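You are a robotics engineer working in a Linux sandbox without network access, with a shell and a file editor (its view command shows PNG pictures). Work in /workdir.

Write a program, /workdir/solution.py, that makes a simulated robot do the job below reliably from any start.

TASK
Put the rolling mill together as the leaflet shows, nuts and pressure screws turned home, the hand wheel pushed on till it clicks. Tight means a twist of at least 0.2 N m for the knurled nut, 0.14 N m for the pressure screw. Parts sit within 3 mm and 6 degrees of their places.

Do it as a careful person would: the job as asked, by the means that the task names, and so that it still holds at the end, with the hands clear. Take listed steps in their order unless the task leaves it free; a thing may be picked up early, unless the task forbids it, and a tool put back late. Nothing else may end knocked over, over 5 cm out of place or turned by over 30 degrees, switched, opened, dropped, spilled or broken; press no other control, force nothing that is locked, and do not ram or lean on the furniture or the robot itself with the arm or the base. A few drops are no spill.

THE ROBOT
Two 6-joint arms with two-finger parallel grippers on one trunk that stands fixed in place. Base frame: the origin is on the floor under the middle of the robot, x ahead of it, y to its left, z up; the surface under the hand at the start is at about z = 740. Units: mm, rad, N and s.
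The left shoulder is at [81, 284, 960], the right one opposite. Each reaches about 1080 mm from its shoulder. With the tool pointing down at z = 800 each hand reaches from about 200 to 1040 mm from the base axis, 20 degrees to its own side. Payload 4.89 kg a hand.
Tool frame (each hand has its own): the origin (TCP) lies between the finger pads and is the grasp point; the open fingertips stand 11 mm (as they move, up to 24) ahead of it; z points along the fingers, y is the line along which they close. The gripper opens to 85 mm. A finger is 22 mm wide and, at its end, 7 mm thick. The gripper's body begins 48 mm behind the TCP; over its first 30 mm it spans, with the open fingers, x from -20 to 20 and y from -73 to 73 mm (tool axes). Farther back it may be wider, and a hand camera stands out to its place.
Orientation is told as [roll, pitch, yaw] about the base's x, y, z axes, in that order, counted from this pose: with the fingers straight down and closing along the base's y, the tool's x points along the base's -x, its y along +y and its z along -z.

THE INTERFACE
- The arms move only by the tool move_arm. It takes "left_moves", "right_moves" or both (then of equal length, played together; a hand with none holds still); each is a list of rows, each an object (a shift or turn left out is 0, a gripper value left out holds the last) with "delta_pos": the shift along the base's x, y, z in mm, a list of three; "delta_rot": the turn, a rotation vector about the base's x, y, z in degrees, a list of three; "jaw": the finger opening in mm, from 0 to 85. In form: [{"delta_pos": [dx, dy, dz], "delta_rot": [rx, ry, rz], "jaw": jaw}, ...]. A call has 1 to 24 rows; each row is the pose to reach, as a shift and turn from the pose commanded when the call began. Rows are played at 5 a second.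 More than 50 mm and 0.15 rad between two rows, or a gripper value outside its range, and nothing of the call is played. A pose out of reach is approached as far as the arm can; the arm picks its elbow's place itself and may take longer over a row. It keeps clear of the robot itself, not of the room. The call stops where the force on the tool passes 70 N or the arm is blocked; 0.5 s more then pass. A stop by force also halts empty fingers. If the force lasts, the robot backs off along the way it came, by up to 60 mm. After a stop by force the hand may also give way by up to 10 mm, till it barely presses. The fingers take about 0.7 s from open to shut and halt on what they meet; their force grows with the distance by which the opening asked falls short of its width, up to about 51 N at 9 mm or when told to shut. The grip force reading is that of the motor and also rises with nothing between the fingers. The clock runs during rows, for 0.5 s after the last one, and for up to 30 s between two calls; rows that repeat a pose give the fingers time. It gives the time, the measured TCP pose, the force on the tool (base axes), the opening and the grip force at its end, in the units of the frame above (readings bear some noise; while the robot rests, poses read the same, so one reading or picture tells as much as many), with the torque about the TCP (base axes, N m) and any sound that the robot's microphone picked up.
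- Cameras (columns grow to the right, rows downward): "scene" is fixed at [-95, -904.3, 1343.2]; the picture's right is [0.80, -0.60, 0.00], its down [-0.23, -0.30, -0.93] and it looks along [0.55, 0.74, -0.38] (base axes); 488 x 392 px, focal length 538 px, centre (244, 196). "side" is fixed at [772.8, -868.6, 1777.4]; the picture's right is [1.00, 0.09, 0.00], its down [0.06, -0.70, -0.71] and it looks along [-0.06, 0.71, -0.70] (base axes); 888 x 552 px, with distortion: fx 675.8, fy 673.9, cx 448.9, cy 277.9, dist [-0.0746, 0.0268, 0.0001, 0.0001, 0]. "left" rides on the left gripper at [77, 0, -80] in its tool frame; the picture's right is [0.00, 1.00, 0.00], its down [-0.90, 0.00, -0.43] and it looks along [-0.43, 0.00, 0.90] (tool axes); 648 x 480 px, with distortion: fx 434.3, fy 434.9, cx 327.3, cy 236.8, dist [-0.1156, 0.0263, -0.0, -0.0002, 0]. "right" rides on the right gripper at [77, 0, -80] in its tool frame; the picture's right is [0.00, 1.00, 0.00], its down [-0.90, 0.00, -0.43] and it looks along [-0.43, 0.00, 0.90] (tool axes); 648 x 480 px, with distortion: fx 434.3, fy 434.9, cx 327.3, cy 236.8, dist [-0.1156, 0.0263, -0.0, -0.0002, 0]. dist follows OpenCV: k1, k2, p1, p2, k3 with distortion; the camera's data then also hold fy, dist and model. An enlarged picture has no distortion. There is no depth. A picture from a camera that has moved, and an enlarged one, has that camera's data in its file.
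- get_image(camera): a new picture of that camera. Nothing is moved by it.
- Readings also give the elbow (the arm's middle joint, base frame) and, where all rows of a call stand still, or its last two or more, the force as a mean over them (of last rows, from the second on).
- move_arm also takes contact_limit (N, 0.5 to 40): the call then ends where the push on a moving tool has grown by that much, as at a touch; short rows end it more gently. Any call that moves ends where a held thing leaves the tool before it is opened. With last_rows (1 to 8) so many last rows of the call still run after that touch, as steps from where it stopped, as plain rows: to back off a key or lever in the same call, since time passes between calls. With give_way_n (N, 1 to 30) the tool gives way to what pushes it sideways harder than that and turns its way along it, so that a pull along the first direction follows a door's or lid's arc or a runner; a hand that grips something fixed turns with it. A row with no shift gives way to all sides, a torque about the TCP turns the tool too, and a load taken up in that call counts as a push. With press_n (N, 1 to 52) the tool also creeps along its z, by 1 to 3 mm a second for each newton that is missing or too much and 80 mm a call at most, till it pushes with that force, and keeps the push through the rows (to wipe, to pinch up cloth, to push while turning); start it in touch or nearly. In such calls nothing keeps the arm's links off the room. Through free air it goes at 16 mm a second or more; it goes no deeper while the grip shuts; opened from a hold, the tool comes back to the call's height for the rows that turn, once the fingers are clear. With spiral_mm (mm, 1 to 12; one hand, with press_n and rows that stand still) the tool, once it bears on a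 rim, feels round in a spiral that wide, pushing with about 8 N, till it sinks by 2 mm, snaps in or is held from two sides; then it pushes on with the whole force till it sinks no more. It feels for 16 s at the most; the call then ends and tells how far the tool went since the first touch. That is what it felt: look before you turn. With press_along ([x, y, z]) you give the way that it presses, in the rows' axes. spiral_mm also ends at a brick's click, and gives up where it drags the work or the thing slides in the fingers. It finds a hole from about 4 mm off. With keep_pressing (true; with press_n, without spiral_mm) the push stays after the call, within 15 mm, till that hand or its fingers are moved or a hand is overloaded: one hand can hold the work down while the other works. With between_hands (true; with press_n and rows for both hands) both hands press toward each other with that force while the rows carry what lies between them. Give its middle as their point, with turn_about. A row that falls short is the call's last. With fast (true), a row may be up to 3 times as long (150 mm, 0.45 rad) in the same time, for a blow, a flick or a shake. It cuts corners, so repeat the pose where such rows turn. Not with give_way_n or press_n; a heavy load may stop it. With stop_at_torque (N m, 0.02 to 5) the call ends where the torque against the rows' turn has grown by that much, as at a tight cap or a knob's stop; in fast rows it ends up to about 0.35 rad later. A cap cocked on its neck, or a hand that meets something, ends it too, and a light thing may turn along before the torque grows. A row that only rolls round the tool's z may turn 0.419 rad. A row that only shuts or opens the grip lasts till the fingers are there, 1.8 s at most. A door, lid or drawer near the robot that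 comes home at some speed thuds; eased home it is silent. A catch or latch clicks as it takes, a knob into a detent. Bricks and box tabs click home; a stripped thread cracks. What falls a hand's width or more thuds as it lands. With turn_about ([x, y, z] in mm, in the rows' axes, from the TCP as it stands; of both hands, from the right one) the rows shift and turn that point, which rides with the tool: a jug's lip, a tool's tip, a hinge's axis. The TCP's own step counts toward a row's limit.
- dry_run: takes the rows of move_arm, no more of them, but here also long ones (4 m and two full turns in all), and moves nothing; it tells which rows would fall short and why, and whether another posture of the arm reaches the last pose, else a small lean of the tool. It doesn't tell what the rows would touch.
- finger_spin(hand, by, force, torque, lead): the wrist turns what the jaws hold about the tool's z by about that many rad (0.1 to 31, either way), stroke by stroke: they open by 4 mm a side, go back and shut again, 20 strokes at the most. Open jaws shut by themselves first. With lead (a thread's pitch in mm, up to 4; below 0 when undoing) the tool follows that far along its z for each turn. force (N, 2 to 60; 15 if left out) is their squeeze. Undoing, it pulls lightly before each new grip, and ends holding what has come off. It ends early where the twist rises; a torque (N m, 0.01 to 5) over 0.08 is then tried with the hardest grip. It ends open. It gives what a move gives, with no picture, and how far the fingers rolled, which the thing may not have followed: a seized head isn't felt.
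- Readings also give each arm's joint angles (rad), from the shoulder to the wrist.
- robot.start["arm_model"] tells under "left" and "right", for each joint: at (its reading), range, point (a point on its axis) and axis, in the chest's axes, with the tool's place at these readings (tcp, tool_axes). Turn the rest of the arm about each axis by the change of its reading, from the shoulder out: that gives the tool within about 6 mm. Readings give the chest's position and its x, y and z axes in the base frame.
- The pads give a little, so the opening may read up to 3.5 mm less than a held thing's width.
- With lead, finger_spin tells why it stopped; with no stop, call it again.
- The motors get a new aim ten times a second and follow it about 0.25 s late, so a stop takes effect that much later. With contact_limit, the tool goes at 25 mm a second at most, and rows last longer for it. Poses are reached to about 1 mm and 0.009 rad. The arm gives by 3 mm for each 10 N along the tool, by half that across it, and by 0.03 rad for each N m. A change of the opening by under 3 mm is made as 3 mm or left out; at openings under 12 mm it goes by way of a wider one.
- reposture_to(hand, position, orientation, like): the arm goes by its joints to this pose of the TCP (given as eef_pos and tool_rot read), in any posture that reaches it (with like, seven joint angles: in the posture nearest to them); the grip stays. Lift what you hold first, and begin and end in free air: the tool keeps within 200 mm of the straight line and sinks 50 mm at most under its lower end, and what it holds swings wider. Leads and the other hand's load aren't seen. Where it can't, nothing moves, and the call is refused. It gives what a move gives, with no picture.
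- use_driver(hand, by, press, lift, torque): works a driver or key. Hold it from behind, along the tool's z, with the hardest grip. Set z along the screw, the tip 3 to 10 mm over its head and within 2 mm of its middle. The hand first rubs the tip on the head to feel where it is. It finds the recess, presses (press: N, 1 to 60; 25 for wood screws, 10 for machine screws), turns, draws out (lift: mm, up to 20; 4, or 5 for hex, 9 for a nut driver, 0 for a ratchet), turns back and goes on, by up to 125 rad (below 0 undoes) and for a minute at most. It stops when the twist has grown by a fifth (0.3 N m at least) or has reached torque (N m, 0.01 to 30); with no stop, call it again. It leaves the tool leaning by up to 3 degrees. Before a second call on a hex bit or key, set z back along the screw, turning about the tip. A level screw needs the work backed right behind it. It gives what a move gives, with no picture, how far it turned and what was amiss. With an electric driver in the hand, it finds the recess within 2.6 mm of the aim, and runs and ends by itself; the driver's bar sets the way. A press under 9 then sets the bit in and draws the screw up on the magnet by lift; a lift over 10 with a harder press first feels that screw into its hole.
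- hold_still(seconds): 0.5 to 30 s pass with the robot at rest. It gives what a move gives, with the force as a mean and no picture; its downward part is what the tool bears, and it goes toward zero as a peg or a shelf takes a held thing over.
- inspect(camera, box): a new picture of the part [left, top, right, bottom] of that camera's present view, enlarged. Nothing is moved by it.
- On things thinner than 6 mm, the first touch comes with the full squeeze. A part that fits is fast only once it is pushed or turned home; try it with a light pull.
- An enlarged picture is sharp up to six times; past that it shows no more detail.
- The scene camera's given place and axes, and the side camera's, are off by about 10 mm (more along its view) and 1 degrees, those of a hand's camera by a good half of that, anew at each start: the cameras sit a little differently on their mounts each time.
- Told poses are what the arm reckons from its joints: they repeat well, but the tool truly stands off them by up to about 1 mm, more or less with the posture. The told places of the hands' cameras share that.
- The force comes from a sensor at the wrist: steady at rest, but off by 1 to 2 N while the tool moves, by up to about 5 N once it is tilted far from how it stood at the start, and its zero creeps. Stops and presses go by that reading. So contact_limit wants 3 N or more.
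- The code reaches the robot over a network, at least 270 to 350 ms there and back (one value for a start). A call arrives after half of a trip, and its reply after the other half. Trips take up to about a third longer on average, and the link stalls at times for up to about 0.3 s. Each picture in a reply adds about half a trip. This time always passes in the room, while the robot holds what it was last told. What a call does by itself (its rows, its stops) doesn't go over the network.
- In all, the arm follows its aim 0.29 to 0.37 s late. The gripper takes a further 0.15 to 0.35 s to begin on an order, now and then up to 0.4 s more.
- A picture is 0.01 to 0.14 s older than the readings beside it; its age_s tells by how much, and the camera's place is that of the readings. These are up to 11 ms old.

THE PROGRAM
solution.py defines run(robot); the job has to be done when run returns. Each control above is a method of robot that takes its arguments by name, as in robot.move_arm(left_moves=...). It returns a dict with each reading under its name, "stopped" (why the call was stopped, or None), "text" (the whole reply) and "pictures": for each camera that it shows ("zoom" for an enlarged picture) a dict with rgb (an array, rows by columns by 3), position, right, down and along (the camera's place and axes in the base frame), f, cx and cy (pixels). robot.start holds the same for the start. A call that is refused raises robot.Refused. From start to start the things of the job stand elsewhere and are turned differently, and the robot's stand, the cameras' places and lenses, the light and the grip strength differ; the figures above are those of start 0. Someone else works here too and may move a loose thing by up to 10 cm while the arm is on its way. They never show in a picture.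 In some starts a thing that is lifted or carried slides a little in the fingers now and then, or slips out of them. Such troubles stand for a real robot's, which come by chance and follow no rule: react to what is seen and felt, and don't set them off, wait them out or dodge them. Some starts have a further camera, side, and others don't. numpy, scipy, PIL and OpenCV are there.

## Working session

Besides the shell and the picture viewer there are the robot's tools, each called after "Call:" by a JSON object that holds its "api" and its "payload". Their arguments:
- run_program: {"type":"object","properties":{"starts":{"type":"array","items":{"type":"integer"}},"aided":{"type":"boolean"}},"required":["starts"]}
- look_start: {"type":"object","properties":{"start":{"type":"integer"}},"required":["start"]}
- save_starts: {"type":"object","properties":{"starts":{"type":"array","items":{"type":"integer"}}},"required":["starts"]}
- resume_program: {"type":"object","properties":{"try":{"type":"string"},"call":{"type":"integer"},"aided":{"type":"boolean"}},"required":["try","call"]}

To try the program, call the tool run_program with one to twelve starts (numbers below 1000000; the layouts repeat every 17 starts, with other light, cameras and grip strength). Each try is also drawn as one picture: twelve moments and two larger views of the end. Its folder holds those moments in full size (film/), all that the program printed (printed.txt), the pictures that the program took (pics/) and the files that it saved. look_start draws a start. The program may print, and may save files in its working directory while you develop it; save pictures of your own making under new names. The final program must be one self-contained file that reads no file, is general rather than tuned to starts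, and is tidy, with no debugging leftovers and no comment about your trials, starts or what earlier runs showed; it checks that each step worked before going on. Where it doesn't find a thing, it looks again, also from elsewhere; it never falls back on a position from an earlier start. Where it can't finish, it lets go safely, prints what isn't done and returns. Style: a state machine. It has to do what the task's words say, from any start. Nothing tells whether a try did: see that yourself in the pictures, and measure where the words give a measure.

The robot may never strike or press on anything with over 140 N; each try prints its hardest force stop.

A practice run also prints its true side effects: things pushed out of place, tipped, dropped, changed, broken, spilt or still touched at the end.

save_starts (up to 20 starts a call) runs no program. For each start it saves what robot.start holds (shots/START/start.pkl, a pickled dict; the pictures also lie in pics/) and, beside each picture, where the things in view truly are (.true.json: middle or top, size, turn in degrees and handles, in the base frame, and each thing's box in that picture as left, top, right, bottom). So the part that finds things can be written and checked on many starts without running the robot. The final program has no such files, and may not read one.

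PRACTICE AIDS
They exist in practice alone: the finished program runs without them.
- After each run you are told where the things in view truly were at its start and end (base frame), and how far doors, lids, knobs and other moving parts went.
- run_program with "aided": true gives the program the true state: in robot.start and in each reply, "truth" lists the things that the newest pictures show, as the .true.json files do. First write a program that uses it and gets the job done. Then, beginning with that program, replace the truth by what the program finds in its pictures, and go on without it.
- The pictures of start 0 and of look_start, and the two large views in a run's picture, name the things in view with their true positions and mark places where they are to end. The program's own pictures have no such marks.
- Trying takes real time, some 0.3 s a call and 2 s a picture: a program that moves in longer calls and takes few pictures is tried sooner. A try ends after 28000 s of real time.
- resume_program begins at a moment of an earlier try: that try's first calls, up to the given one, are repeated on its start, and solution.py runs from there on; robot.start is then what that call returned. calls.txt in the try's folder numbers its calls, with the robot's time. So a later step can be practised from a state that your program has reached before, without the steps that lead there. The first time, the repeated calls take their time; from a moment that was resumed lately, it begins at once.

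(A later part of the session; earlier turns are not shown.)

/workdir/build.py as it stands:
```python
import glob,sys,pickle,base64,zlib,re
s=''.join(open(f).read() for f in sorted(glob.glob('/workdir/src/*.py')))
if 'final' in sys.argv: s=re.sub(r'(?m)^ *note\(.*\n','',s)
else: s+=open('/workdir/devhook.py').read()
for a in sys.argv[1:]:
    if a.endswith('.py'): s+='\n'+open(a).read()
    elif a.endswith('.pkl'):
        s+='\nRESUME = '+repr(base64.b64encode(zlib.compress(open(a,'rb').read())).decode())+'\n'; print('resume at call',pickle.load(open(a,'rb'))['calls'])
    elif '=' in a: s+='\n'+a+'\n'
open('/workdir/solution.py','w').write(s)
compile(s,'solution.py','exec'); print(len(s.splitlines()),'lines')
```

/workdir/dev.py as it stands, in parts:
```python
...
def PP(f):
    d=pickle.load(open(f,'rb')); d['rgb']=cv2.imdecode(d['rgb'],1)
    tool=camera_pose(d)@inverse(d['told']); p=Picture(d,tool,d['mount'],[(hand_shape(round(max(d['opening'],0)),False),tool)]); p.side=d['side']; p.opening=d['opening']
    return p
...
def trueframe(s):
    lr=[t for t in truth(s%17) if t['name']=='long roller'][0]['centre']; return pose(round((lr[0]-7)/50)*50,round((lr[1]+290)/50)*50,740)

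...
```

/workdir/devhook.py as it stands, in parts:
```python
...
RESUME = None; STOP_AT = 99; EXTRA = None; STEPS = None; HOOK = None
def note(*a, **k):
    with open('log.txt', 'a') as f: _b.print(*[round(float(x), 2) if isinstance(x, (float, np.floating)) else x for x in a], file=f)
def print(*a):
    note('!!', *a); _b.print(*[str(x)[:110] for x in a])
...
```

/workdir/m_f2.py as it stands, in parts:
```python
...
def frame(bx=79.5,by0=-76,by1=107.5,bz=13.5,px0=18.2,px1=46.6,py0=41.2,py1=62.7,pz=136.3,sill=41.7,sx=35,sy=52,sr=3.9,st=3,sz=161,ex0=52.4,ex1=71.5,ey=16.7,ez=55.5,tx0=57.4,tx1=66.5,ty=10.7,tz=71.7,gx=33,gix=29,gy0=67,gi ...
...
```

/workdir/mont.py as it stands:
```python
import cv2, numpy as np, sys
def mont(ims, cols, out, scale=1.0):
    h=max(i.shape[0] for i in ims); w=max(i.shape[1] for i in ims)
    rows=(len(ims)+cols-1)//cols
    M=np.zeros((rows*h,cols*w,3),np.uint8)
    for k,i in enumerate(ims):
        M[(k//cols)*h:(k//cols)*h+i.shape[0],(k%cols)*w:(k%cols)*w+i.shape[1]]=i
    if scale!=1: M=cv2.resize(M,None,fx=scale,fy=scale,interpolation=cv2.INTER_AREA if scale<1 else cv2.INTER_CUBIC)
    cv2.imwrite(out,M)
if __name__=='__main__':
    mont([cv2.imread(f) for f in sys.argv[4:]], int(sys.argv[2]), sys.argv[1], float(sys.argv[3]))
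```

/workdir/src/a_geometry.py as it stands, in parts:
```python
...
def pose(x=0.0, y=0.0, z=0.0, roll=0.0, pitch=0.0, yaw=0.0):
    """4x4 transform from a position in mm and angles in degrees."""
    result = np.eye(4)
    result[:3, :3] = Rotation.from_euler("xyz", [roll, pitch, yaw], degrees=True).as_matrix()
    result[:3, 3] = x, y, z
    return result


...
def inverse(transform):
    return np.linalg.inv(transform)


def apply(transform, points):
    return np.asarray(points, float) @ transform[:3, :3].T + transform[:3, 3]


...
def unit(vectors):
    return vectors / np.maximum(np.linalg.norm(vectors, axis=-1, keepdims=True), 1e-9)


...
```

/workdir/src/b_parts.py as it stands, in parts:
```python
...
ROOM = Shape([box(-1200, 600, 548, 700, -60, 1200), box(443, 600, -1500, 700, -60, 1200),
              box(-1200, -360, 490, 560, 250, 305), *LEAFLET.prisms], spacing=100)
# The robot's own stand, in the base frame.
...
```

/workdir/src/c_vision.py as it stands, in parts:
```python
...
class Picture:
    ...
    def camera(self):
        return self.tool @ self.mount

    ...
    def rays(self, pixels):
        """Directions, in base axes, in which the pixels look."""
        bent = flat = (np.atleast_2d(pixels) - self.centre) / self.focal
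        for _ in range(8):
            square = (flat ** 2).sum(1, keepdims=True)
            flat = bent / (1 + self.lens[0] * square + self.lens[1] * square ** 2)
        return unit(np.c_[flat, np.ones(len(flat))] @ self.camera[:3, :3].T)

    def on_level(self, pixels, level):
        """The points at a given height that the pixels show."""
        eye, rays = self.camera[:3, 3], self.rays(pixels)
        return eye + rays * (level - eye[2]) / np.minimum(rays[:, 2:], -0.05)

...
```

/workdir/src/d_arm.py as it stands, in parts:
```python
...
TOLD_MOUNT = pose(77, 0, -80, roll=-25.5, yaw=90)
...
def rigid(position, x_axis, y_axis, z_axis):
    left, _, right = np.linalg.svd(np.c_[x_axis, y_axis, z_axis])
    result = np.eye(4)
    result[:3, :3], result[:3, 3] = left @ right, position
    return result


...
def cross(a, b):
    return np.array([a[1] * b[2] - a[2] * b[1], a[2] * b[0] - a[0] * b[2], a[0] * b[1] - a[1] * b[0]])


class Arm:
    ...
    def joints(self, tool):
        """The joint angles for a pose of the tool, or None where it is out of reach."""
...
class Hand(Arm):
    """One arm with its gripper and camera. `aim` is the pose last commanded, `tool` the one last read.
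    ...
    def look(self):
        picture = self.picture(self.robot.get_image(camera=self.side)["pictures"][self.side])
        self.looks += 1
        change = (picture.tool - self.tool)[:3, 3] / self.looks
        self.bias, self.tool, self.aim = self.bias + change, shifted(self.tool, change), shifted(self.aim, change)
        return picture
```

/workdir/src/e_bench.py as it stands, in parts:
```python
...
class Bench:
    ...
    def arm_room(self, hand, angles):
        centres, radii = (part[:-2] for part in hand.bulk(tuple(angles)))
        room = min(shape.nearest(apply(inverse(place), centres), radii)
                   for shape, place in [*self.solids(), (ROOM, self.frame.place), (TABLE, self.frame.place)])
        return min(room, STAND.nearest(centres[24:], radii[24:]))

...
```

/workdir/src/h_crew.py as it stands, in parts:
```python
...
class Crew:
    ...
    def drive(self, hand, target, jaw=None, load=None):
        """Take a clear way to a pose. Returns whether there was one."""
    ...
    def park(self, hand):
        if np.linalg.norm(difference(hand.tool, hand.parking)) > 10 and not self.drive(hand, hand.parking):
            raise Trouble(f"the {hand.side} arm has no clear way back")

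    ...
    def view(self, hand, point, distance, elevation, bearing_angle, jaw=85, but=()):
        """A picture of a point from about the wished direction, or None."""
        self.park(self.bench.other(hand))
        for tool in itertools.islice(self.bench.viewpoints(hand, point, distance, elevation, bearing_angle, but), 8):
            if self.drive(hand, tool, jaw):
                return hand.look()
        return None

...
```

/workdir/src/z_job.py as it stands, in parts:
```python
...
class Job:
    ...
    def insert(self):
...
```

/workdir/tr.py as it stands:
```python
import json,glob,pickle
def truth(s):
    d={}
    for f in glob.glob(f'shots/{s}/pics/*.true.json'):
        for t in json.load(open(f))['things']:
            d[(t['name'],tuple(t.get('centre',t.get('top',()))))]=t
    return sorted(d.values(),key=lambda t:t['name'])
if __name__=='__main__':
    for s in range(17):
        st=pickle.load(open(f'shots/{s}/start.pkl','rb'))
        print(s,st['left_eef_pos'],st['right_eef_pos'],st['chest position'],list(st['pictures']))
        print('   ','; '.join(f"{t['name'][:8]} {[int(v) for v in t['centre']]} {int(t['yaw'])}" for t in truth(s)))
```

View /workdir/view/a.png

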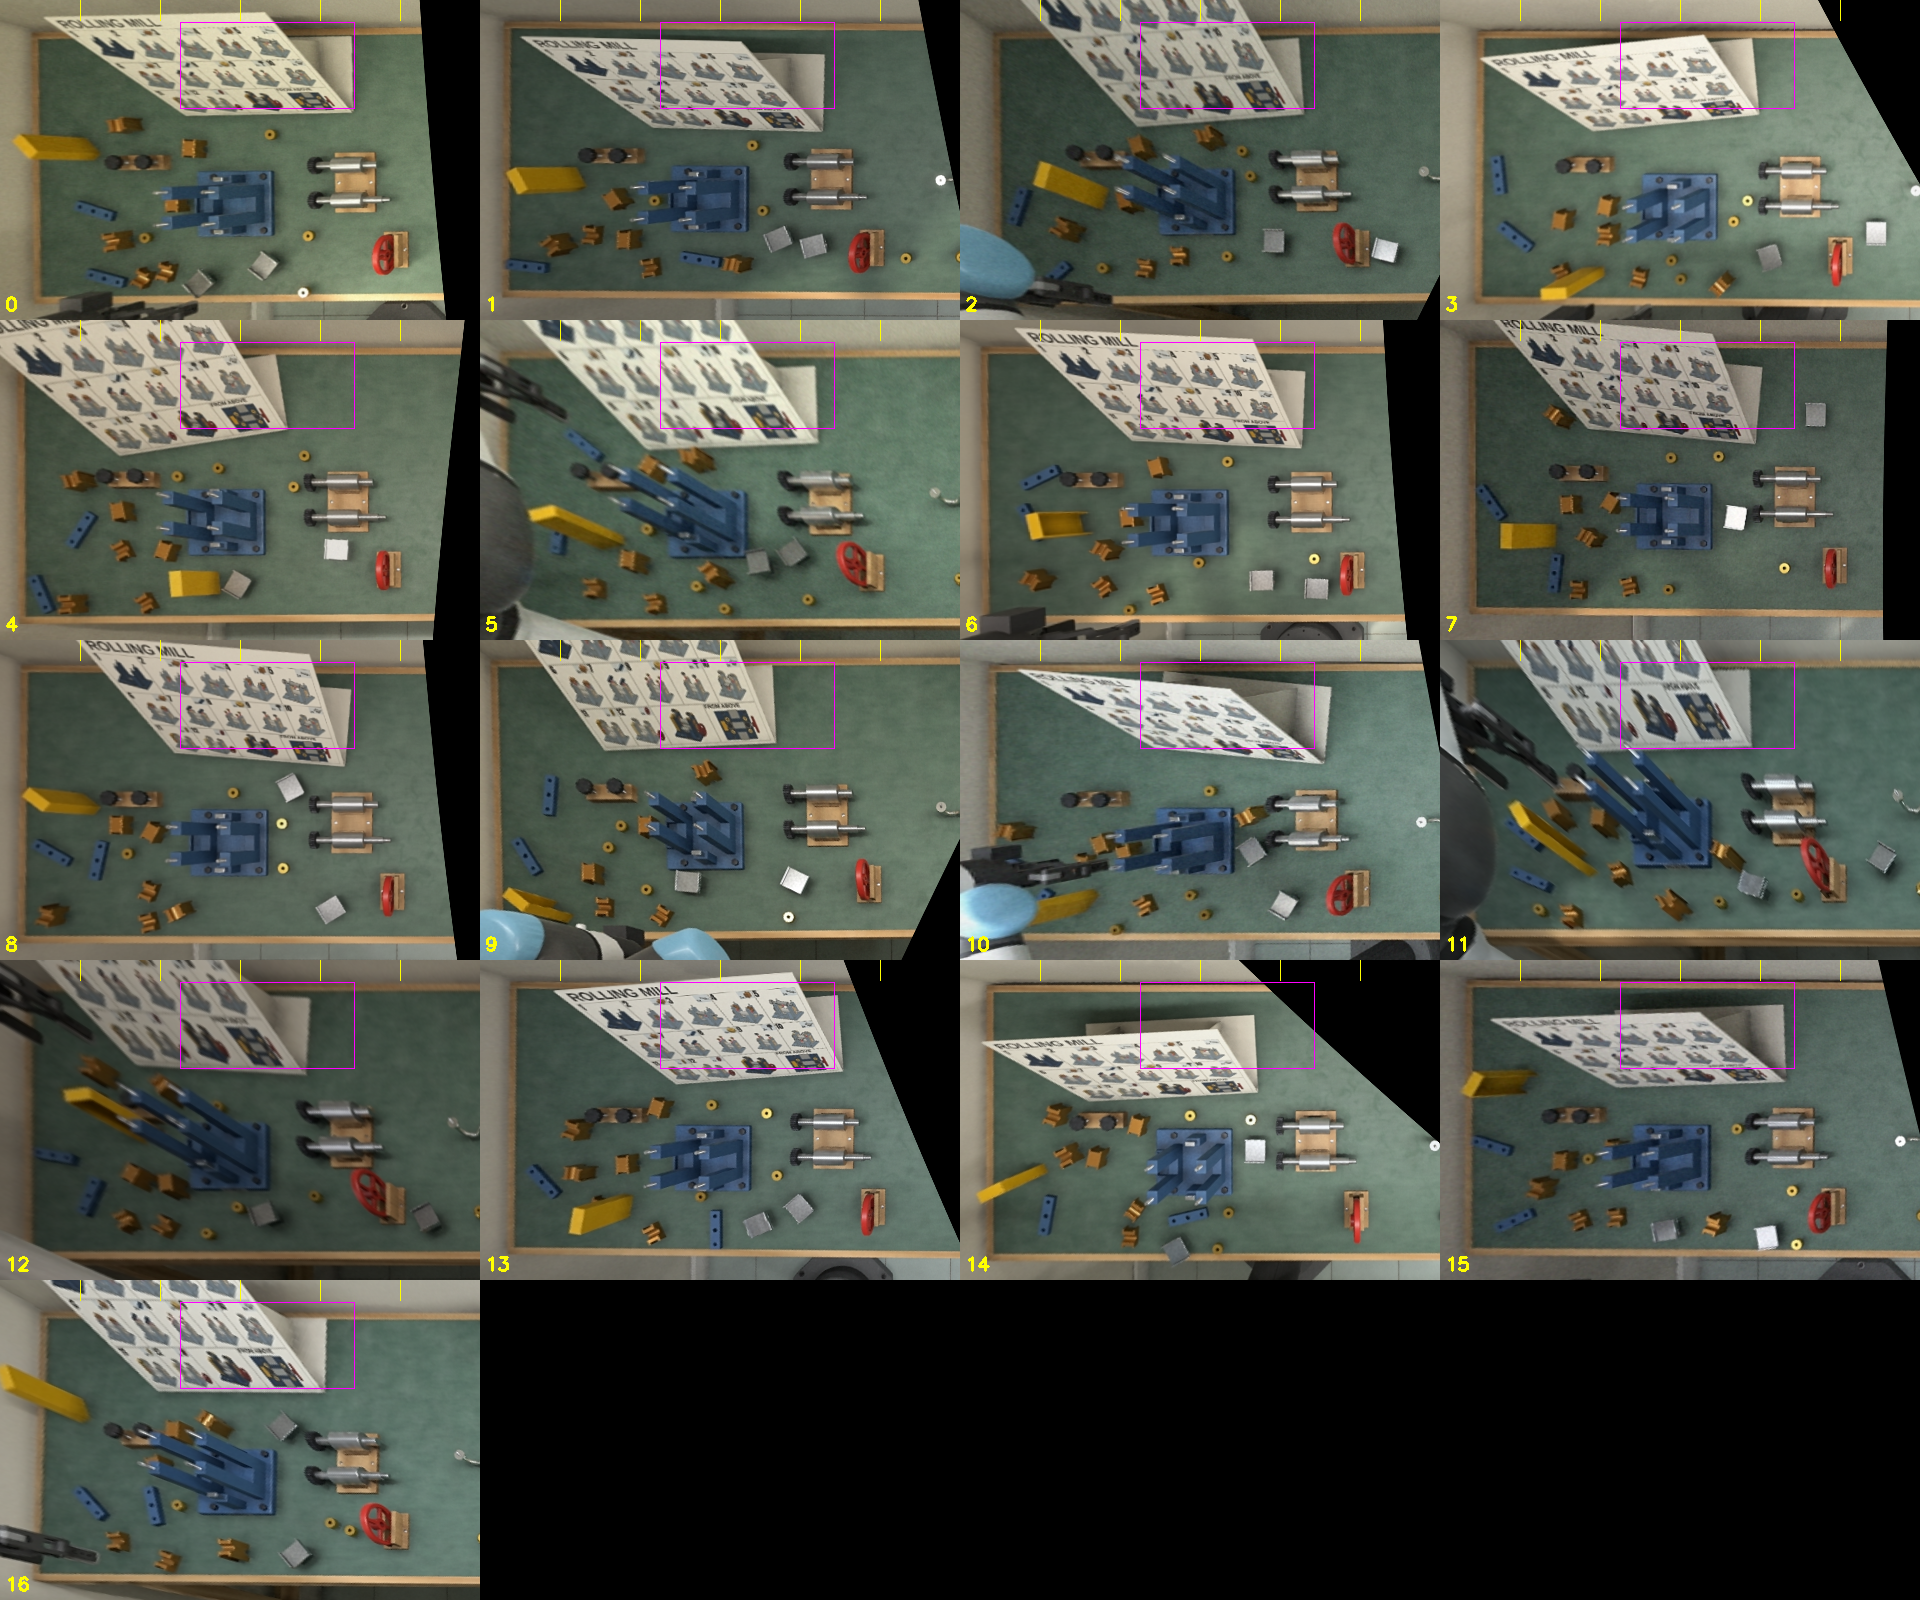

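```bash
cd /workdir && export OMP_NUM_THREADS=1 && cat > x_room.py <<'E'
class _Done(Exception): pass
def HOOK(job, state):
    if state.__name__ != 'survey': return
    b = job.bench; F = b.frame.place; c = job.crew
    for h in job.hands[::-1]:
        for d, e, be in ((560, 56, 0), (500, 44, 30 * -h.sign)):
            p = c.view(h, apply(F, (200, 0, 60)), d, e, be, but=b.things); note('leaf', h.side, p is not None)
    h = job.hands[0]
    c.park(job.hands[1])
    for x, y, z, yaw, pitch in ((-250, 150, 400, 130, 40), (-150, 250, 420, 150, 35), (-330, 100, 330, 110, 35), (-100, 330, 330, 160, 30), (-380, 180, 300, 100, 30)):
        for pit in (pitch, pitch + 10, pitch + 20):
          for roll in (0, 180, 90, -90):
            cam = pose(*apply(F, (x, y, z)), yaw=yaw) @ pose(pitch=90 + pit) @ pose(yaw=90 + roll)
            tool = cam @ inverse(TOLD_MOUNT); a = h.joints(tool)
            if a is not None and b.arm_room(h, a) > 29 and c.drive(h, tool, 85): h.look(); note('sill', x, y, z, pit, roll); break
          else: continue
          break
    job.advance = lambda s: None
    job.survey = None
    raise _Done
_old = run
def run(robot):
    try: _old(robot)
    except _Done: pass
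E
sed -i 's/box(-1200, -360, 490, 560, 250, 305)/box(-1200, -360, 470, 560, 200, 305)/' src/b_parts.py; python3 build.py x_room.py
```

```text
2234 lines
```

Call:
{"api": "run_program", "payload": {"starts": [4,14,16]}}

```text
start 4: the program ran to its end; ended at 73 s after 33 calls; force stops 0; side effects: none; picture: runs/022_start4/film.png
truly, at the start (base frame, mm): saddle bearing middle [681.0, 318.0, 750.0], turned -63.0 degrees; saddle bearing middle [551.0, 261.0, 750.0], turned -60.0 degrees; double bearing middle [850.0, 413.0, 760.0], turned 20.0 degrees; double bearing middle [550.0, 430.0, 760.0], turned 93.0 degrees; arch bearing middle [679.0, 203.0, 756.0], turned -111.0 degrees; arch bearing middle [775.0, 312.0, 756.0], turned -80.0 degrees; long roller middle [757.0, -240.0, 768.0], turned 0.0 degrees; short roller middle [843.0, -224.0, 768.0], turned -180.0 degrees; bridge plate middle [733.0, 424.0, 746.0], turned 57.0 degrees; bridge plate middle [575.0, 523.0, 746.0], turned -67.0 degrees; feed table middle [679.0, -215.0, 756.0], turned -93.0 degrees; feed table middle [596.0, 28.0, 756.0], turned -30.0 degrees; gear guard middle [599.0, 101.0, 799.0], turned 94.0 degrees; knurled nut middle [883.0, 82.0, 747.0], turned 89.0 degrees; knurled nut middle [913.0, -131.0, 747.0], turned -151.0 degrees; knurled nut middle [863.0, 182.0, 747.0], turned -7.0 degrees
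truly, at the end (base frame, mm): saddle bearing middle [681.0, 318.0, 750.0], turned -63.0 degrees; saddle bearing middle [551.0, 261.0, 750.0], turned -60.0 degrees; double bearing middle [850.0, 413.0, 760.0], turned 20.0 degrees; double bearing middle [550.0, 430.0, 760.0], turned 93.0 degrees; arch bearing middle [679.0, 203.0, 756.0], turned -111.0 degrees; arch bearing middle [775.0, 312.0, 756.0], turned -80.0 degrees; long roller middle [757.0, -240.0, 768.0], turned 0.0 degrees; short roller middle [843.0, -224.0, 768.0], turned -180.0 degrees; bridge plate middle [733.0, 424.0, 746.0], turned 57.0 degrees; bridge plate middle [575.0, 523.0, 746.0], turned -67.0 degrees; feed table middle [679.0, -215.0, 756.0], turned -93.0 degrees; feed table middle [596.0, 28.0, 756.0], turned -30.0 degrees; gear guard middle [599.0, 101.0, 799.0], turned 94.0 degrees; knurled nut middle [883.0, 82.0, 747.0], turned 89.0 degrees; knurled nut middle [913.0, -131.0, 747.0], turned -151.0 degrees; knurled nut middle [863.0, 182.0, 747.0], turned -7.0 degrees

start 14: the program crashed; ended at 88 s after 41 calls; force stops 0; side effects: none; picture: runs/022_start14/film.png
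truly, at the start (base frame, mm): saddle bearing middle [366.0, 273.0, 750.0], turned -93.0 degrees; saddle bearing middle [432.0, 260.0, 750.0], turned -125.0 degrees; double bearing middle [571.0, 416.0, 760.0], turned -62.0 degrees; double bearing middle [669.0, 444.0, 760.0], turned -109.0 degrees; arch bearing middle [643.0, 247.0, 756.0], turned -105.0 degrees; arch bearing middle [564.0, 349.0, 756.0], turned -102.0 degrees; long roller middle [557.0, -190.0, 768.0], turned 0.0 degrees; short roller middle [643.0, -174.0, 768.0], turned -180.0 degrees; bridge plate middle [414.0, 131.0, 746.0], turned 13.0 degrees; bridge plate middle [418.0, 481.0, 746.0], turned 80.0 degrees; feed table middle [583.0, -40.0, 756.0], turned 179.0 degrees; feed table middle [340.0, 153.0, 756.0], turned 29.0 degrees; gear guard middle [521.0, 515.0, 799.0], turned 26.0 degrees; knurled nut middle [426.0, 29.0, 747.0], turned 13.0 degrees; knurled nut middle [665.0, 123.0, 747.0], turned -57.0 degrees; knurled nut middle [337.0, 56.0, 747.0], turned -22.0 degrees
truly, at the end (base frame, mm): saddle bearing middle [366.0, 273.0, 750.0], turned -93.0 degrees; saddle bearing middle [432.0, 260.0, 750.0], turned -125.0 degrees; double bearing middle [571.0, 416.0, 760.0], turned -62.0 degrees; double bearing middle [669.0, 444.0, 760.0], turned -109.0 degrees; arch bearing middle [643.0, 247.0, 756.0], turned -105.0 degrees; arch bearing middle [564.0, 349.0, 756.0], turned -102.0 degrees; long roller middle [557.0, -190.0, 768.0], turned 0.0 degrees; short roller middle [643.0, -174.0, 768.0], turned -180.0 degrees; bridge plate middle [414.0, 131.0, 746.0], turned 13.0 degrees; bridge plate middle [418.0, 481.0, 746.0], turned 80.0 degrees; feed table middle [583.0, -40.0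, 756.0], turned 179.0 degrees; feed table middle [340.0, 153.0, 756.0], turned 29.0 degrees; gear guard middle [521.0, 515.0, 799.0], turned 26.0 degrees; knurled nut middle [426.0, 29.0, 747.0], turned 13.0 degrees; knurled nut middle [665.0, 123.0, 747.0], turned -57.0 degrees; knurled nut middle [337.0, 56.0, 747.0], turned -22.0 degrees
Traceback (most recent call last):
  File "solution.py", line 2233, in run
    try: _old(robot)
         ~~~~^^^^^^^
  File "solution.py", line 2194, in run
    try: _dev_run(_Robot(robot))
         ~~~~~~~~^^^^^^^^^^^^^^^
  File "solution.py", line 2199, in _dev_run
    return _real_run(robot)
  File "solution.py", line 2128, in run
    job.run(job.locate_frame)
    ~~~~~~~^^^^^^^^^^^^^^^^^^
  File "solution.py", line 1749, in run
    state = self.advance(state)
  File "solution.py", line 2181, in _logged
    if HOOK: HOOK(self, state)
             ~~~~^^^^^^^^^^^^^
  File "solution.py", line 2225, in HOOK
    if a is not None and b.arm_room(h, a) > 29 and c.drive(h, tool, 85): h.look(); note('sill', x, y, z, pit, roll); break
                                                   ~~~~~~~^^^^^^^^^^^^^
  File "solution.py", line 1620, in drive
    raise Trouble(f"the {hand.side} arm was stopped on its way: {stop}")
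<run_path>.Trouble: the left arm was stopped on its way: the tool fell short of its aim

start 16: the program ran to its end; ended at 90 s after 43 calls; force stops 0; side effects: none; picture: runs/022_start16/film.png
truly, at the start (base frame, mm): saddle bearing middle [598.0, 332.0, 750.0], turned -111.0 degrees; saddle bearing middle [646.0, 458.0, 750.0], turned -85.0 degrees; double bearing middle [938.0, 209.0, 760.0], turned 142.0 degrees; double bearing middle [623.0, 154.0, 760.0], turned -88.0 degrees; arch bearing middle [831.0, 346.0, 756.0], turned -68.0 degrees; arch bearing middle [919.0, 302.0, 756.0], turned -91.0 degrees; long roller middle [807.0, -140.0, 768.0], turned 0.0 degrees; short roller middle [893.0, -124.0, 768.0], turned -180.0 degrees; bridge plate middle [738.0, 375.0, 746.0], turned 104.0 degrees; bridge plate middle [744.0, 535.0, 746.0], turned 133.0 degrees; feed table middle [931.0, 36.0, 756.0], turned -46.0 degrees; feed table middle [614.0, -5.0, 756.0], turned 131.0 degrees; gear guard middle [984.0, 575.0, 799.0], turned 112.0 degrees; knurled nut middle [608.0, 533.0, 747.0], turned 169.0 degrees; knurled nut middle [696.0, -78.0, 747.0], turned 63.0 degrees; knurled nut middle [738.0, 307.0, 747.0], turned -71.0 degrees
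truly, at the end (base frame, mm): saddle bearing middle [598.0, 332.0, 750.0], turned -111.0 degrees; saddle bearing middle [646.0, 458.0, 750.0], turned -85.0 degrees; double bearing middle [938.0, 209.0, 760.0], turned 142.0 degrees; double bearing middle [623.0, 154.0, 760.0], turned -88.0 degrees; arch bearing middle [831.0, 346.0, 756.0], turned -68.0 degrees; arch bearing middle [919.0, 302.0, 756.0], turned -91.0 degrees; long roller middle [807.0, -140.0, 768.0], turned 0.0 degrees; short roller middle [893.0, -124.0, 768.0], turned -180.0 degrees; bridge plate middle [738.0, 375.0, 746.0], turned 104.0 degrees; bridge plate middle [744.0, 535.0, 746.0], turned 133.0 degrees; feed table middle [931.0, 36.0, 756.0], turned -46.0 degrees; feed table middle [614.0, -5.0, 756.0], turned 131.0 degrees; gear guard middle [984.0, 575.0, 799.0], turned 112.0 degrees; knurled nut middle [608.0, 533.0, 747.0], turned 169.0 degrees; knurled nut middle [696.0, -78.0, 747.0], turned 63.0 degrees; knurled nut middle [738.0, 307.0, 747.0], turned -71.0 degrees
```

```bash
cd /workdir && export OMP_NUM_THREADS=1 && for s in 4 14 16; do echo $s; grep -A1 "^  \[p01\|^  \[p02" runs/022_start$s/log.txt | grep -v "^--\|#" | tr '\n' ' '; echo; done; tail -22 runs/022_start14/log.txt | head -8| cut -c1-200; cat > /tmp/a.py <<'E'
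import sys; sys.path.insert(0,'/workdir')
from dev import *
ims=[]
for s,ns in ((4,(11,12,13)),(14,(11,15,16)),(16,(11,15,16,17,18,19))):
  for n in ns:
    try: p=PP(f'runs/022_start{s}/p{n:03d}.pkl')
    except FileNotFoundError: continue
    im=p.rgb[...,::-1].copy(); cv2.putText(im,f'{s} {n}',(5,20),0,.7,(0,255,255),2); ims.append(im)
mont(ims,3,'view/a.png',1)
E
python3 /tmp/a.py
```

```text
4
  [p010 left] calibrated left [749.86  48.88 739.28] -0.05 0.71 0.85   [p011 right] leaf right True   [p012 right] leaf right True   [p013 left] leaf left True   [p014 left] leaf left True 
14
  [p010 left] calibrated left [549.5  100.54 739.55] 0.02 0.74 0.86   [p011 right] leaf right True   [p012 right] leaf right True   [p013 left] leaf left True   [p014 left] leaf left True   [p015 left] sill -250 150 400 40 0   [p016 left] sill -150 250 420 35 0   [p017 left] sill -330 100 330 35 0   [p018 left] sill -100 330 330 30 0 
16
  [p010 left] calibrated left [799.37 150.47 739.81] 0.02 0.68 0.83   [p011 right] leaf right True   [p012 right] leaf right True   [p013 left] leaf left True   [p014 left] leaf left True   [p015 left] sill -250 150 400 40 0   [p016 left] sill -150 250 420 35 0   [p017 left] sill -330 100 330 35 0   [p018 left] sill -100 330 330 30 0   [p019 left] sill -380 180 300 30 0 
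  #41 t=88 move l10 [85] -> [ 170.1  385.6 1028.5] F[-0.2 -1.8  3.1] w85.1 g0.1 
Traceback (most recent call last):
  File "solution.py", line 2194, in run
    try: _dev_run(_Robot(robot))
         ~~~~~~~~^^^^^^^^^^^^^^^
  File "solution.py", line 2199, in _dev_run
    return _real_run(robot)
  File "solution.py", line 2128, in run
```

View /workdir/view/a.png

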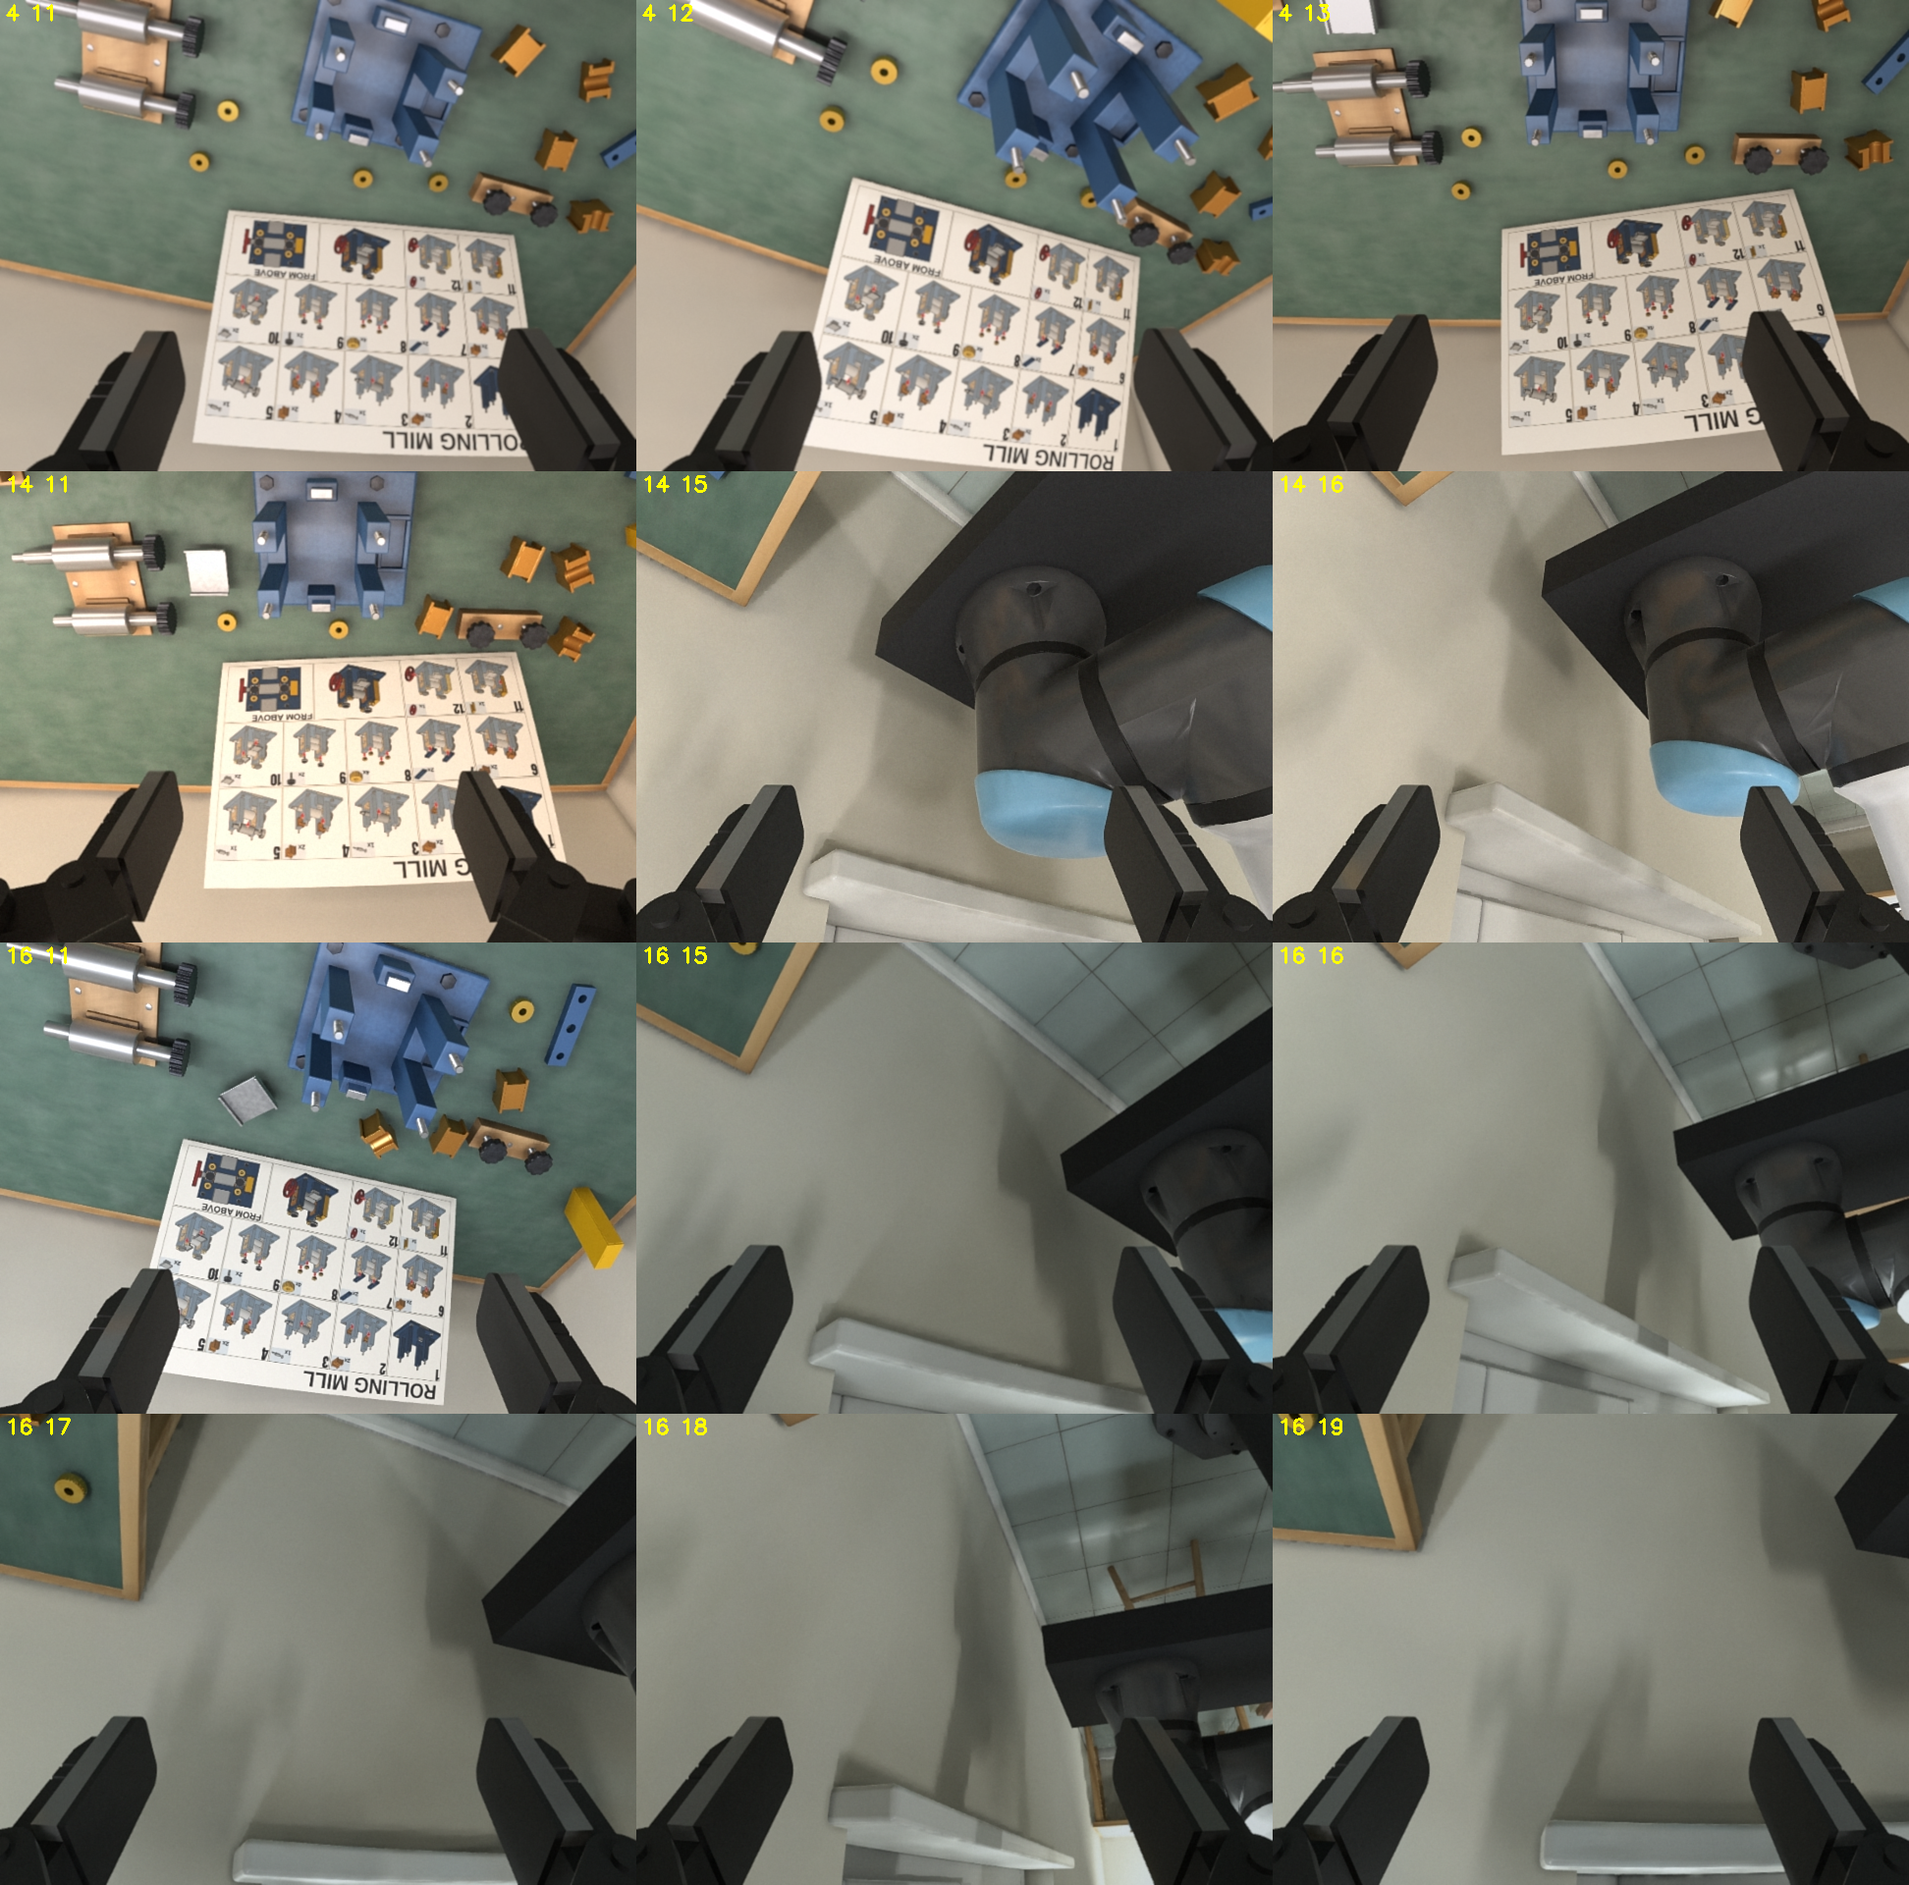

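```bash
cd /workdir && export OMP_NUM_THREADS=1 && cat > /tmp/a.py <<'E'
import sys; sys.path.insert(0,'/workdir')
from dev import *
def tri(obs,s):
    A=np.zeros((3,3)); b=np.zeros(3); L=[]
    for n,px in obs:
        p=PP(f'runs/022_start{s}/p{n:03d}.pkl'); r=p.rays(np.array(px,float))[0]; o=p.camera[:3,3]; M=np.eye(3)-np.outer(r,r); A+=M; b+=M@o; L.append((M,o))
    x=np.linalg.solve(A,b); return apply(inverse(trueframe(s)),x), [round(np.linalg.norm(M@(x-o)),1) for M,o in L]
print('front bottom',tri([(15,(207.3,381.3)),(16,(227.4,309.8)),(18,(262.6,379.2)),(19,(281.7,413.4))],16))
print('front top',tri([(15,(205,408.5)),(16,(226.4,338)),(18,(265.6,416.5))],16))
print('wall bottom',tri([(15,(176,400.4)),(16,(180,320)),(18,(197,381))],16))
k=1/0.99383
def loc(x,y): x*=k;y*=k; return (x%648,y%480)
print('14 fb',tri([(15,loc(847,858)),(16,loc(1517,791))],14))
for name,a in (('bottom right',((231,213),(863,180),(1520,232))),('bottom left',((520,238),(1153,260),(1815,192))),('top right',((195,447),None,(1520,460)))):
    print(name,tri([(n,loc(*q)) for n,q in zip((11,12,13),a) if q],4))
p=PP('runs/022_start14/p015.pkl')
for nm,q,lev in (('stand corner top',loc(886,661),800),('s2',loc(893,625),770)): print(nm,p.on_level(np.array(q),lev))
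print(tri([(15,loc(886,661)),(16,loc(1560,603))],14)[0]+trueframe(14)[:3,3],tri([(15,loc(893,625)),(16,loc(1564,568))],14)[0]+trueframe(14)[:3,3])
E
python3 /tmp/a.py; grep -n "#41" -B3 runs/022_start14/log.txt | cut -c1-200
```

```text
front bottom (array([-403.34,  495.2 ,  262.01]), [np.float64(0.5), np.float64(1.8), np.float64(1.9), np.float64(1.5)])
front top (array([-400.92,  488.58,  289.23]), [np.float64(2.2), np.float64(2.4), np.float64(1.6)])
wall bottom (array([-397.97,  549.45,  263.8 ]), [np.float64(2.5), np.float64(1.6), np.float64(1.0)])
14 fb (array([-400.96,  489.12,  263.47]), [np.float64(0.5), np.float64(0.5)])
bottom right (array([ 232.09, -135.43,    4.93]), [np.float64(0.4), np.float64(0.6), np.float64(0.3)])
bottom left (array([170.28, 283.95,   1.29]), [np.float64(0.6), np.float64(1.1), np.float64(1.6)])
top right (array([ 383.46, -113.06,  263.39]), [np.float64(0.4), np.float64(0.4)])
stand corner top [[162.69 550.13 800.  ]]
s2 [[173.22 526.26 770.  ]]
[161.03 553.48 796.67] [160.52 554.04 733.18]
52-  #39 t=84 move l8 [85] -> [ 347.9  467.3 1047.8] F[-0.3 -1.3  0.5] w85.1 g0.0 
53-  [p018 left]
54-sill -100 330 330 30 0
55:  #41 t=88 move l10 [85] -> [ 170.1  385.6 1028.5] F[-0.2 -1.8  3.1] w85.1 g0.1 
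```

```bash
cd /workdir && export OMP_NUM_THREADS=1 && sed -i 's/box(-1200, -360, 470, 560, 200, 305)/box(-1200, -390, 485, 560, 255, 295)/' src/b_parts.py && cat > solution.py <<'E'
import pickle
def run(robot):
    print(robot.start['text'])
    pickle.dump(robot.start, open('s.pkl','wb'))
    for cam in ('scene','side'):
        try: robot.get_image(camera=cam)
        except robot.Refused as e: print(e)
    robot.inspect(camera='scene', box=[0,0,240,200])
E
```

```text
(no output)
```

Call:
{"api": "resume_program", "payload": {"try": "021_start21", "call": 211}}

```text
start 21: the program ran to its end; ended at 475 s after 3 calls; force stops 0; side effects: none; picture: runs/023_start21/film.png
truly, at the start (base frame, mm): saddle bearing middle [681.0, 319.0, 750.0], turned -63.0 degrees; saddle bearing middle [551.0, 261.0, 750.0], turned -60.0 degrees; double bearing middle [850.0, 413.0, 760.0], turned 20.0 degrees; double bearing middle [550.0, 430.0, 760.0], turned 93.0 degrees; arch bearing middle [679.0, 204.0, 756.0], turned -111.0 degrees; arch bearing middle [775.0, 312.0, 756.0], turned -80.0 degrees; long roller middle [757.0, -239.0, 768.0], turned 0.0 degrees; short roller middle [843.0, -224.0, 768.0], turned -180.0 degrees; bridge plate middle [733.0, 424.0, 746.0], turned 57.0 degrees; bridge plate middle [575.0, 523.0, 746.0], turned -67.0 degrees; feed table middle [679.0, -215.0, 756.0], turned -93.0 degrees; feed table middle [596.0, 28.0, 756.0], turned -30.0 degrees; gear guard middle [599.0, 101.0, 799.0], turned 94.0 degrees; knurled nut middle [883.0, 82.0, 747.0], turned 90.0 degrees; knurled nut middle [913.0, -131.0, 747.0], turned -151.0 degrees; knurled nut middle [863.0, 182.0, 747.0], turned -7.0 degrees
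truly, at the end (base frame, mm): saddle bearing middle [750.0, 102.0, 792.0], turned -90.0 degrees; saddle bearing middle [750.0, -2.0, 792.0], turned -90.0 degrees; double bearing middle [750.0, 102.0, 822.0], turned 90.0 degrees; double bearing middle [750.0, -2.0, 822.0], turned -90.0 degrees; arch bearing middle [750.0, -2.0, 859.0], turned -90.0 degrees; arch bearing middle [750.0, 102.0, 859.0], turned -90.0 degrees; long roller middle [750.0, 45.0, 802.0], turned 0.0 degrees; short roller middle [750.0, 61.0, 843.0], turned -180.0 degrees; bridge plate middle [750.0, 102.0, 883.0], turned 90.0 degrees; bridge plate middle [575.0, 523.0, 746.0], turned -67.0 degrees; feed table middle [679.0, -215.0, 756.0], turned -93.0 degrees; feed table middle [596.0, 28.0, 756.0], turned -30.0 degrees; gear guard middle [599.0, 101.0, 799.0], turned 94.0 degrees; knurled nut middle [883.0, 82.0, 747.0], turned 90.0 degrees; knurled nut middle [913.0, -131.0, 747.0], turned -151.0 degrees; knurled nut middle [863.0, 182.0, 747.0], turned -7.0 degrees
clock: 473.6
left_eef_pos: [548.0, 476.5, 793.8]
left_tool_rot: [-0.002, 0.7, -2.25]
left_ft_force: [1.5, -1.8, 0.3]
left_wrist_torque: [0.17, 0.18, 0.25]
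left_grip_width: 60.4
left_gripper_force: 0.0
left_joint angles: [-0.18, 0.588, 0.0, 2.421, 3.576, 2.007, -2.559]
left_elbow: [293.0, 455.1, 1313.9]
right_eef_pos: [289.9, -559.2, 1151.2]
right_tool_rot: [-0.007, 0.003, -0.52]
right_ft_force: [0.2, 0.0, 0.8]
right_wrist_torque: [0.01, 0.02, 0.01]
right_grip_width: 85.1
right_gripper_force: 0.1
right_joint angles: [-1.059, -0.623, 0.0, 1.967, 1.344, 1.58, -0.539]
right_elbow: [-56.1, -200.1, 1304.9]
left joints allow a turn about the tool's z of: [0.349, -5.585]
the left forearm leant on something, up to 62 N
chest position: [0.1, 0.1, 960.1]
chest axes: [[1.0, 0.0001, -0.0001], [-0.0001, 1.0, -0.0001], [0.0001, 0.0001, 1.0]]
hardest press of base, trunk or arm so far: 53 N
stops so far: 1
stopped in row 5 (left hand): the arm was blocked (forearm on something outside); the commanded pose is now the measured one
```

```bash
cd /workdir && ls runs/023_start21/pics; cd runs/023_start21/pics; python3 - <<'E'
import cv2,glob,numpy as np
fs=sorted(glob.glob('*.png')); print(fs)
ims=[cv2.imread(f) for f in fs if 'zoom' in f or 'side' in f or 'inspect' in f]
H=max(i.shape[0] for i in ims); cv2.imwrite('/workdir/view/a.png',np.hstack([np.pad(i,((0,H-i.shape[0]),(0,0),(0,0))) for i in ims]))
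E
grep -h "leant\|hardest" /workdir/runs/02*/printed.txt /workdir/runs/0*/log.txt | cut -c1-200 | sort | uniq -c | sort -rn | head
```

```text
251_scene.json
251_scene.png
252_side.json
252_side.png
253_zoom.json
253_zoom.png
['251_scene.png', '252_side.png', '253_zoom.png']
      1 the left forearm leant on something, up to 62 N
      1 hardest press of base, trunk or arm so far: 53 N
```

View /workdir/view/a.png

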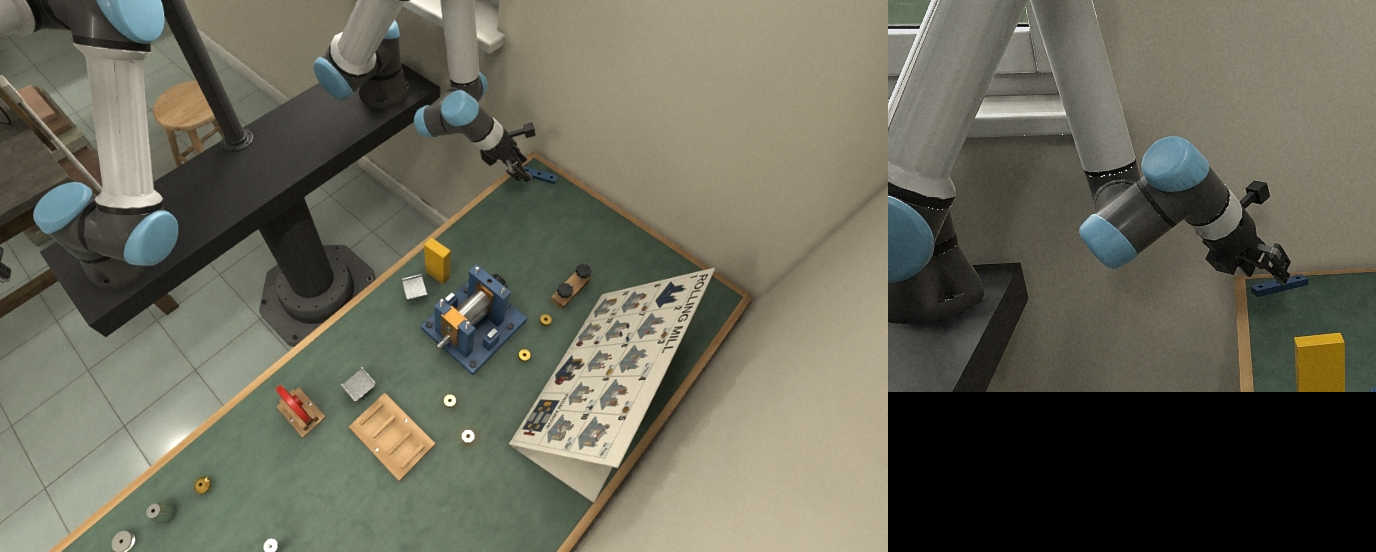

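```bash
cd /workdir && export OMP_NUM_THREADS=1 && cat > x_room2.py <<'E'
def run(robot):
    st = _pk.loads(_zl.decompress(_b64.b64decode(RESUME)))
    robot.start.update(st['start'])
    h = Hand(robot, 'right')
    for eye, at in (((800, 100, 1200), (300, 500, 1130)), ((850, 330, 1080), (300, 520, 1050))):
        eye, at = np.array(eye, float), np.array(at, float); z = unit(at - eye)
        for roll in (0, 180, 90, -90):
            x = unit(np.cross(z, Z)); cam = rigid(eye, x, np.cross(z, x), z) @ pose(yaw=roll)
            tool = cam @ inverse(TOLD_MOUNT); T = tool @ pose(pitch=180)
            try:
                r = robot.reposture_to(hand='right', position=tool[:3, 3].tolist(), orientation=Rotation.from_matrix(T[:3, :3]).as_euler('xyz').tolist())
                _b.print(roll, r['stopped']); robot.get_image(camera='right'); break
            except robot.Refused as e: _b.print(str(e)[:100])
E
python3 build.py x_room2.py $(ls runs/021_start21/state09*)
```

```text
resume at call 208
2225 lines
```

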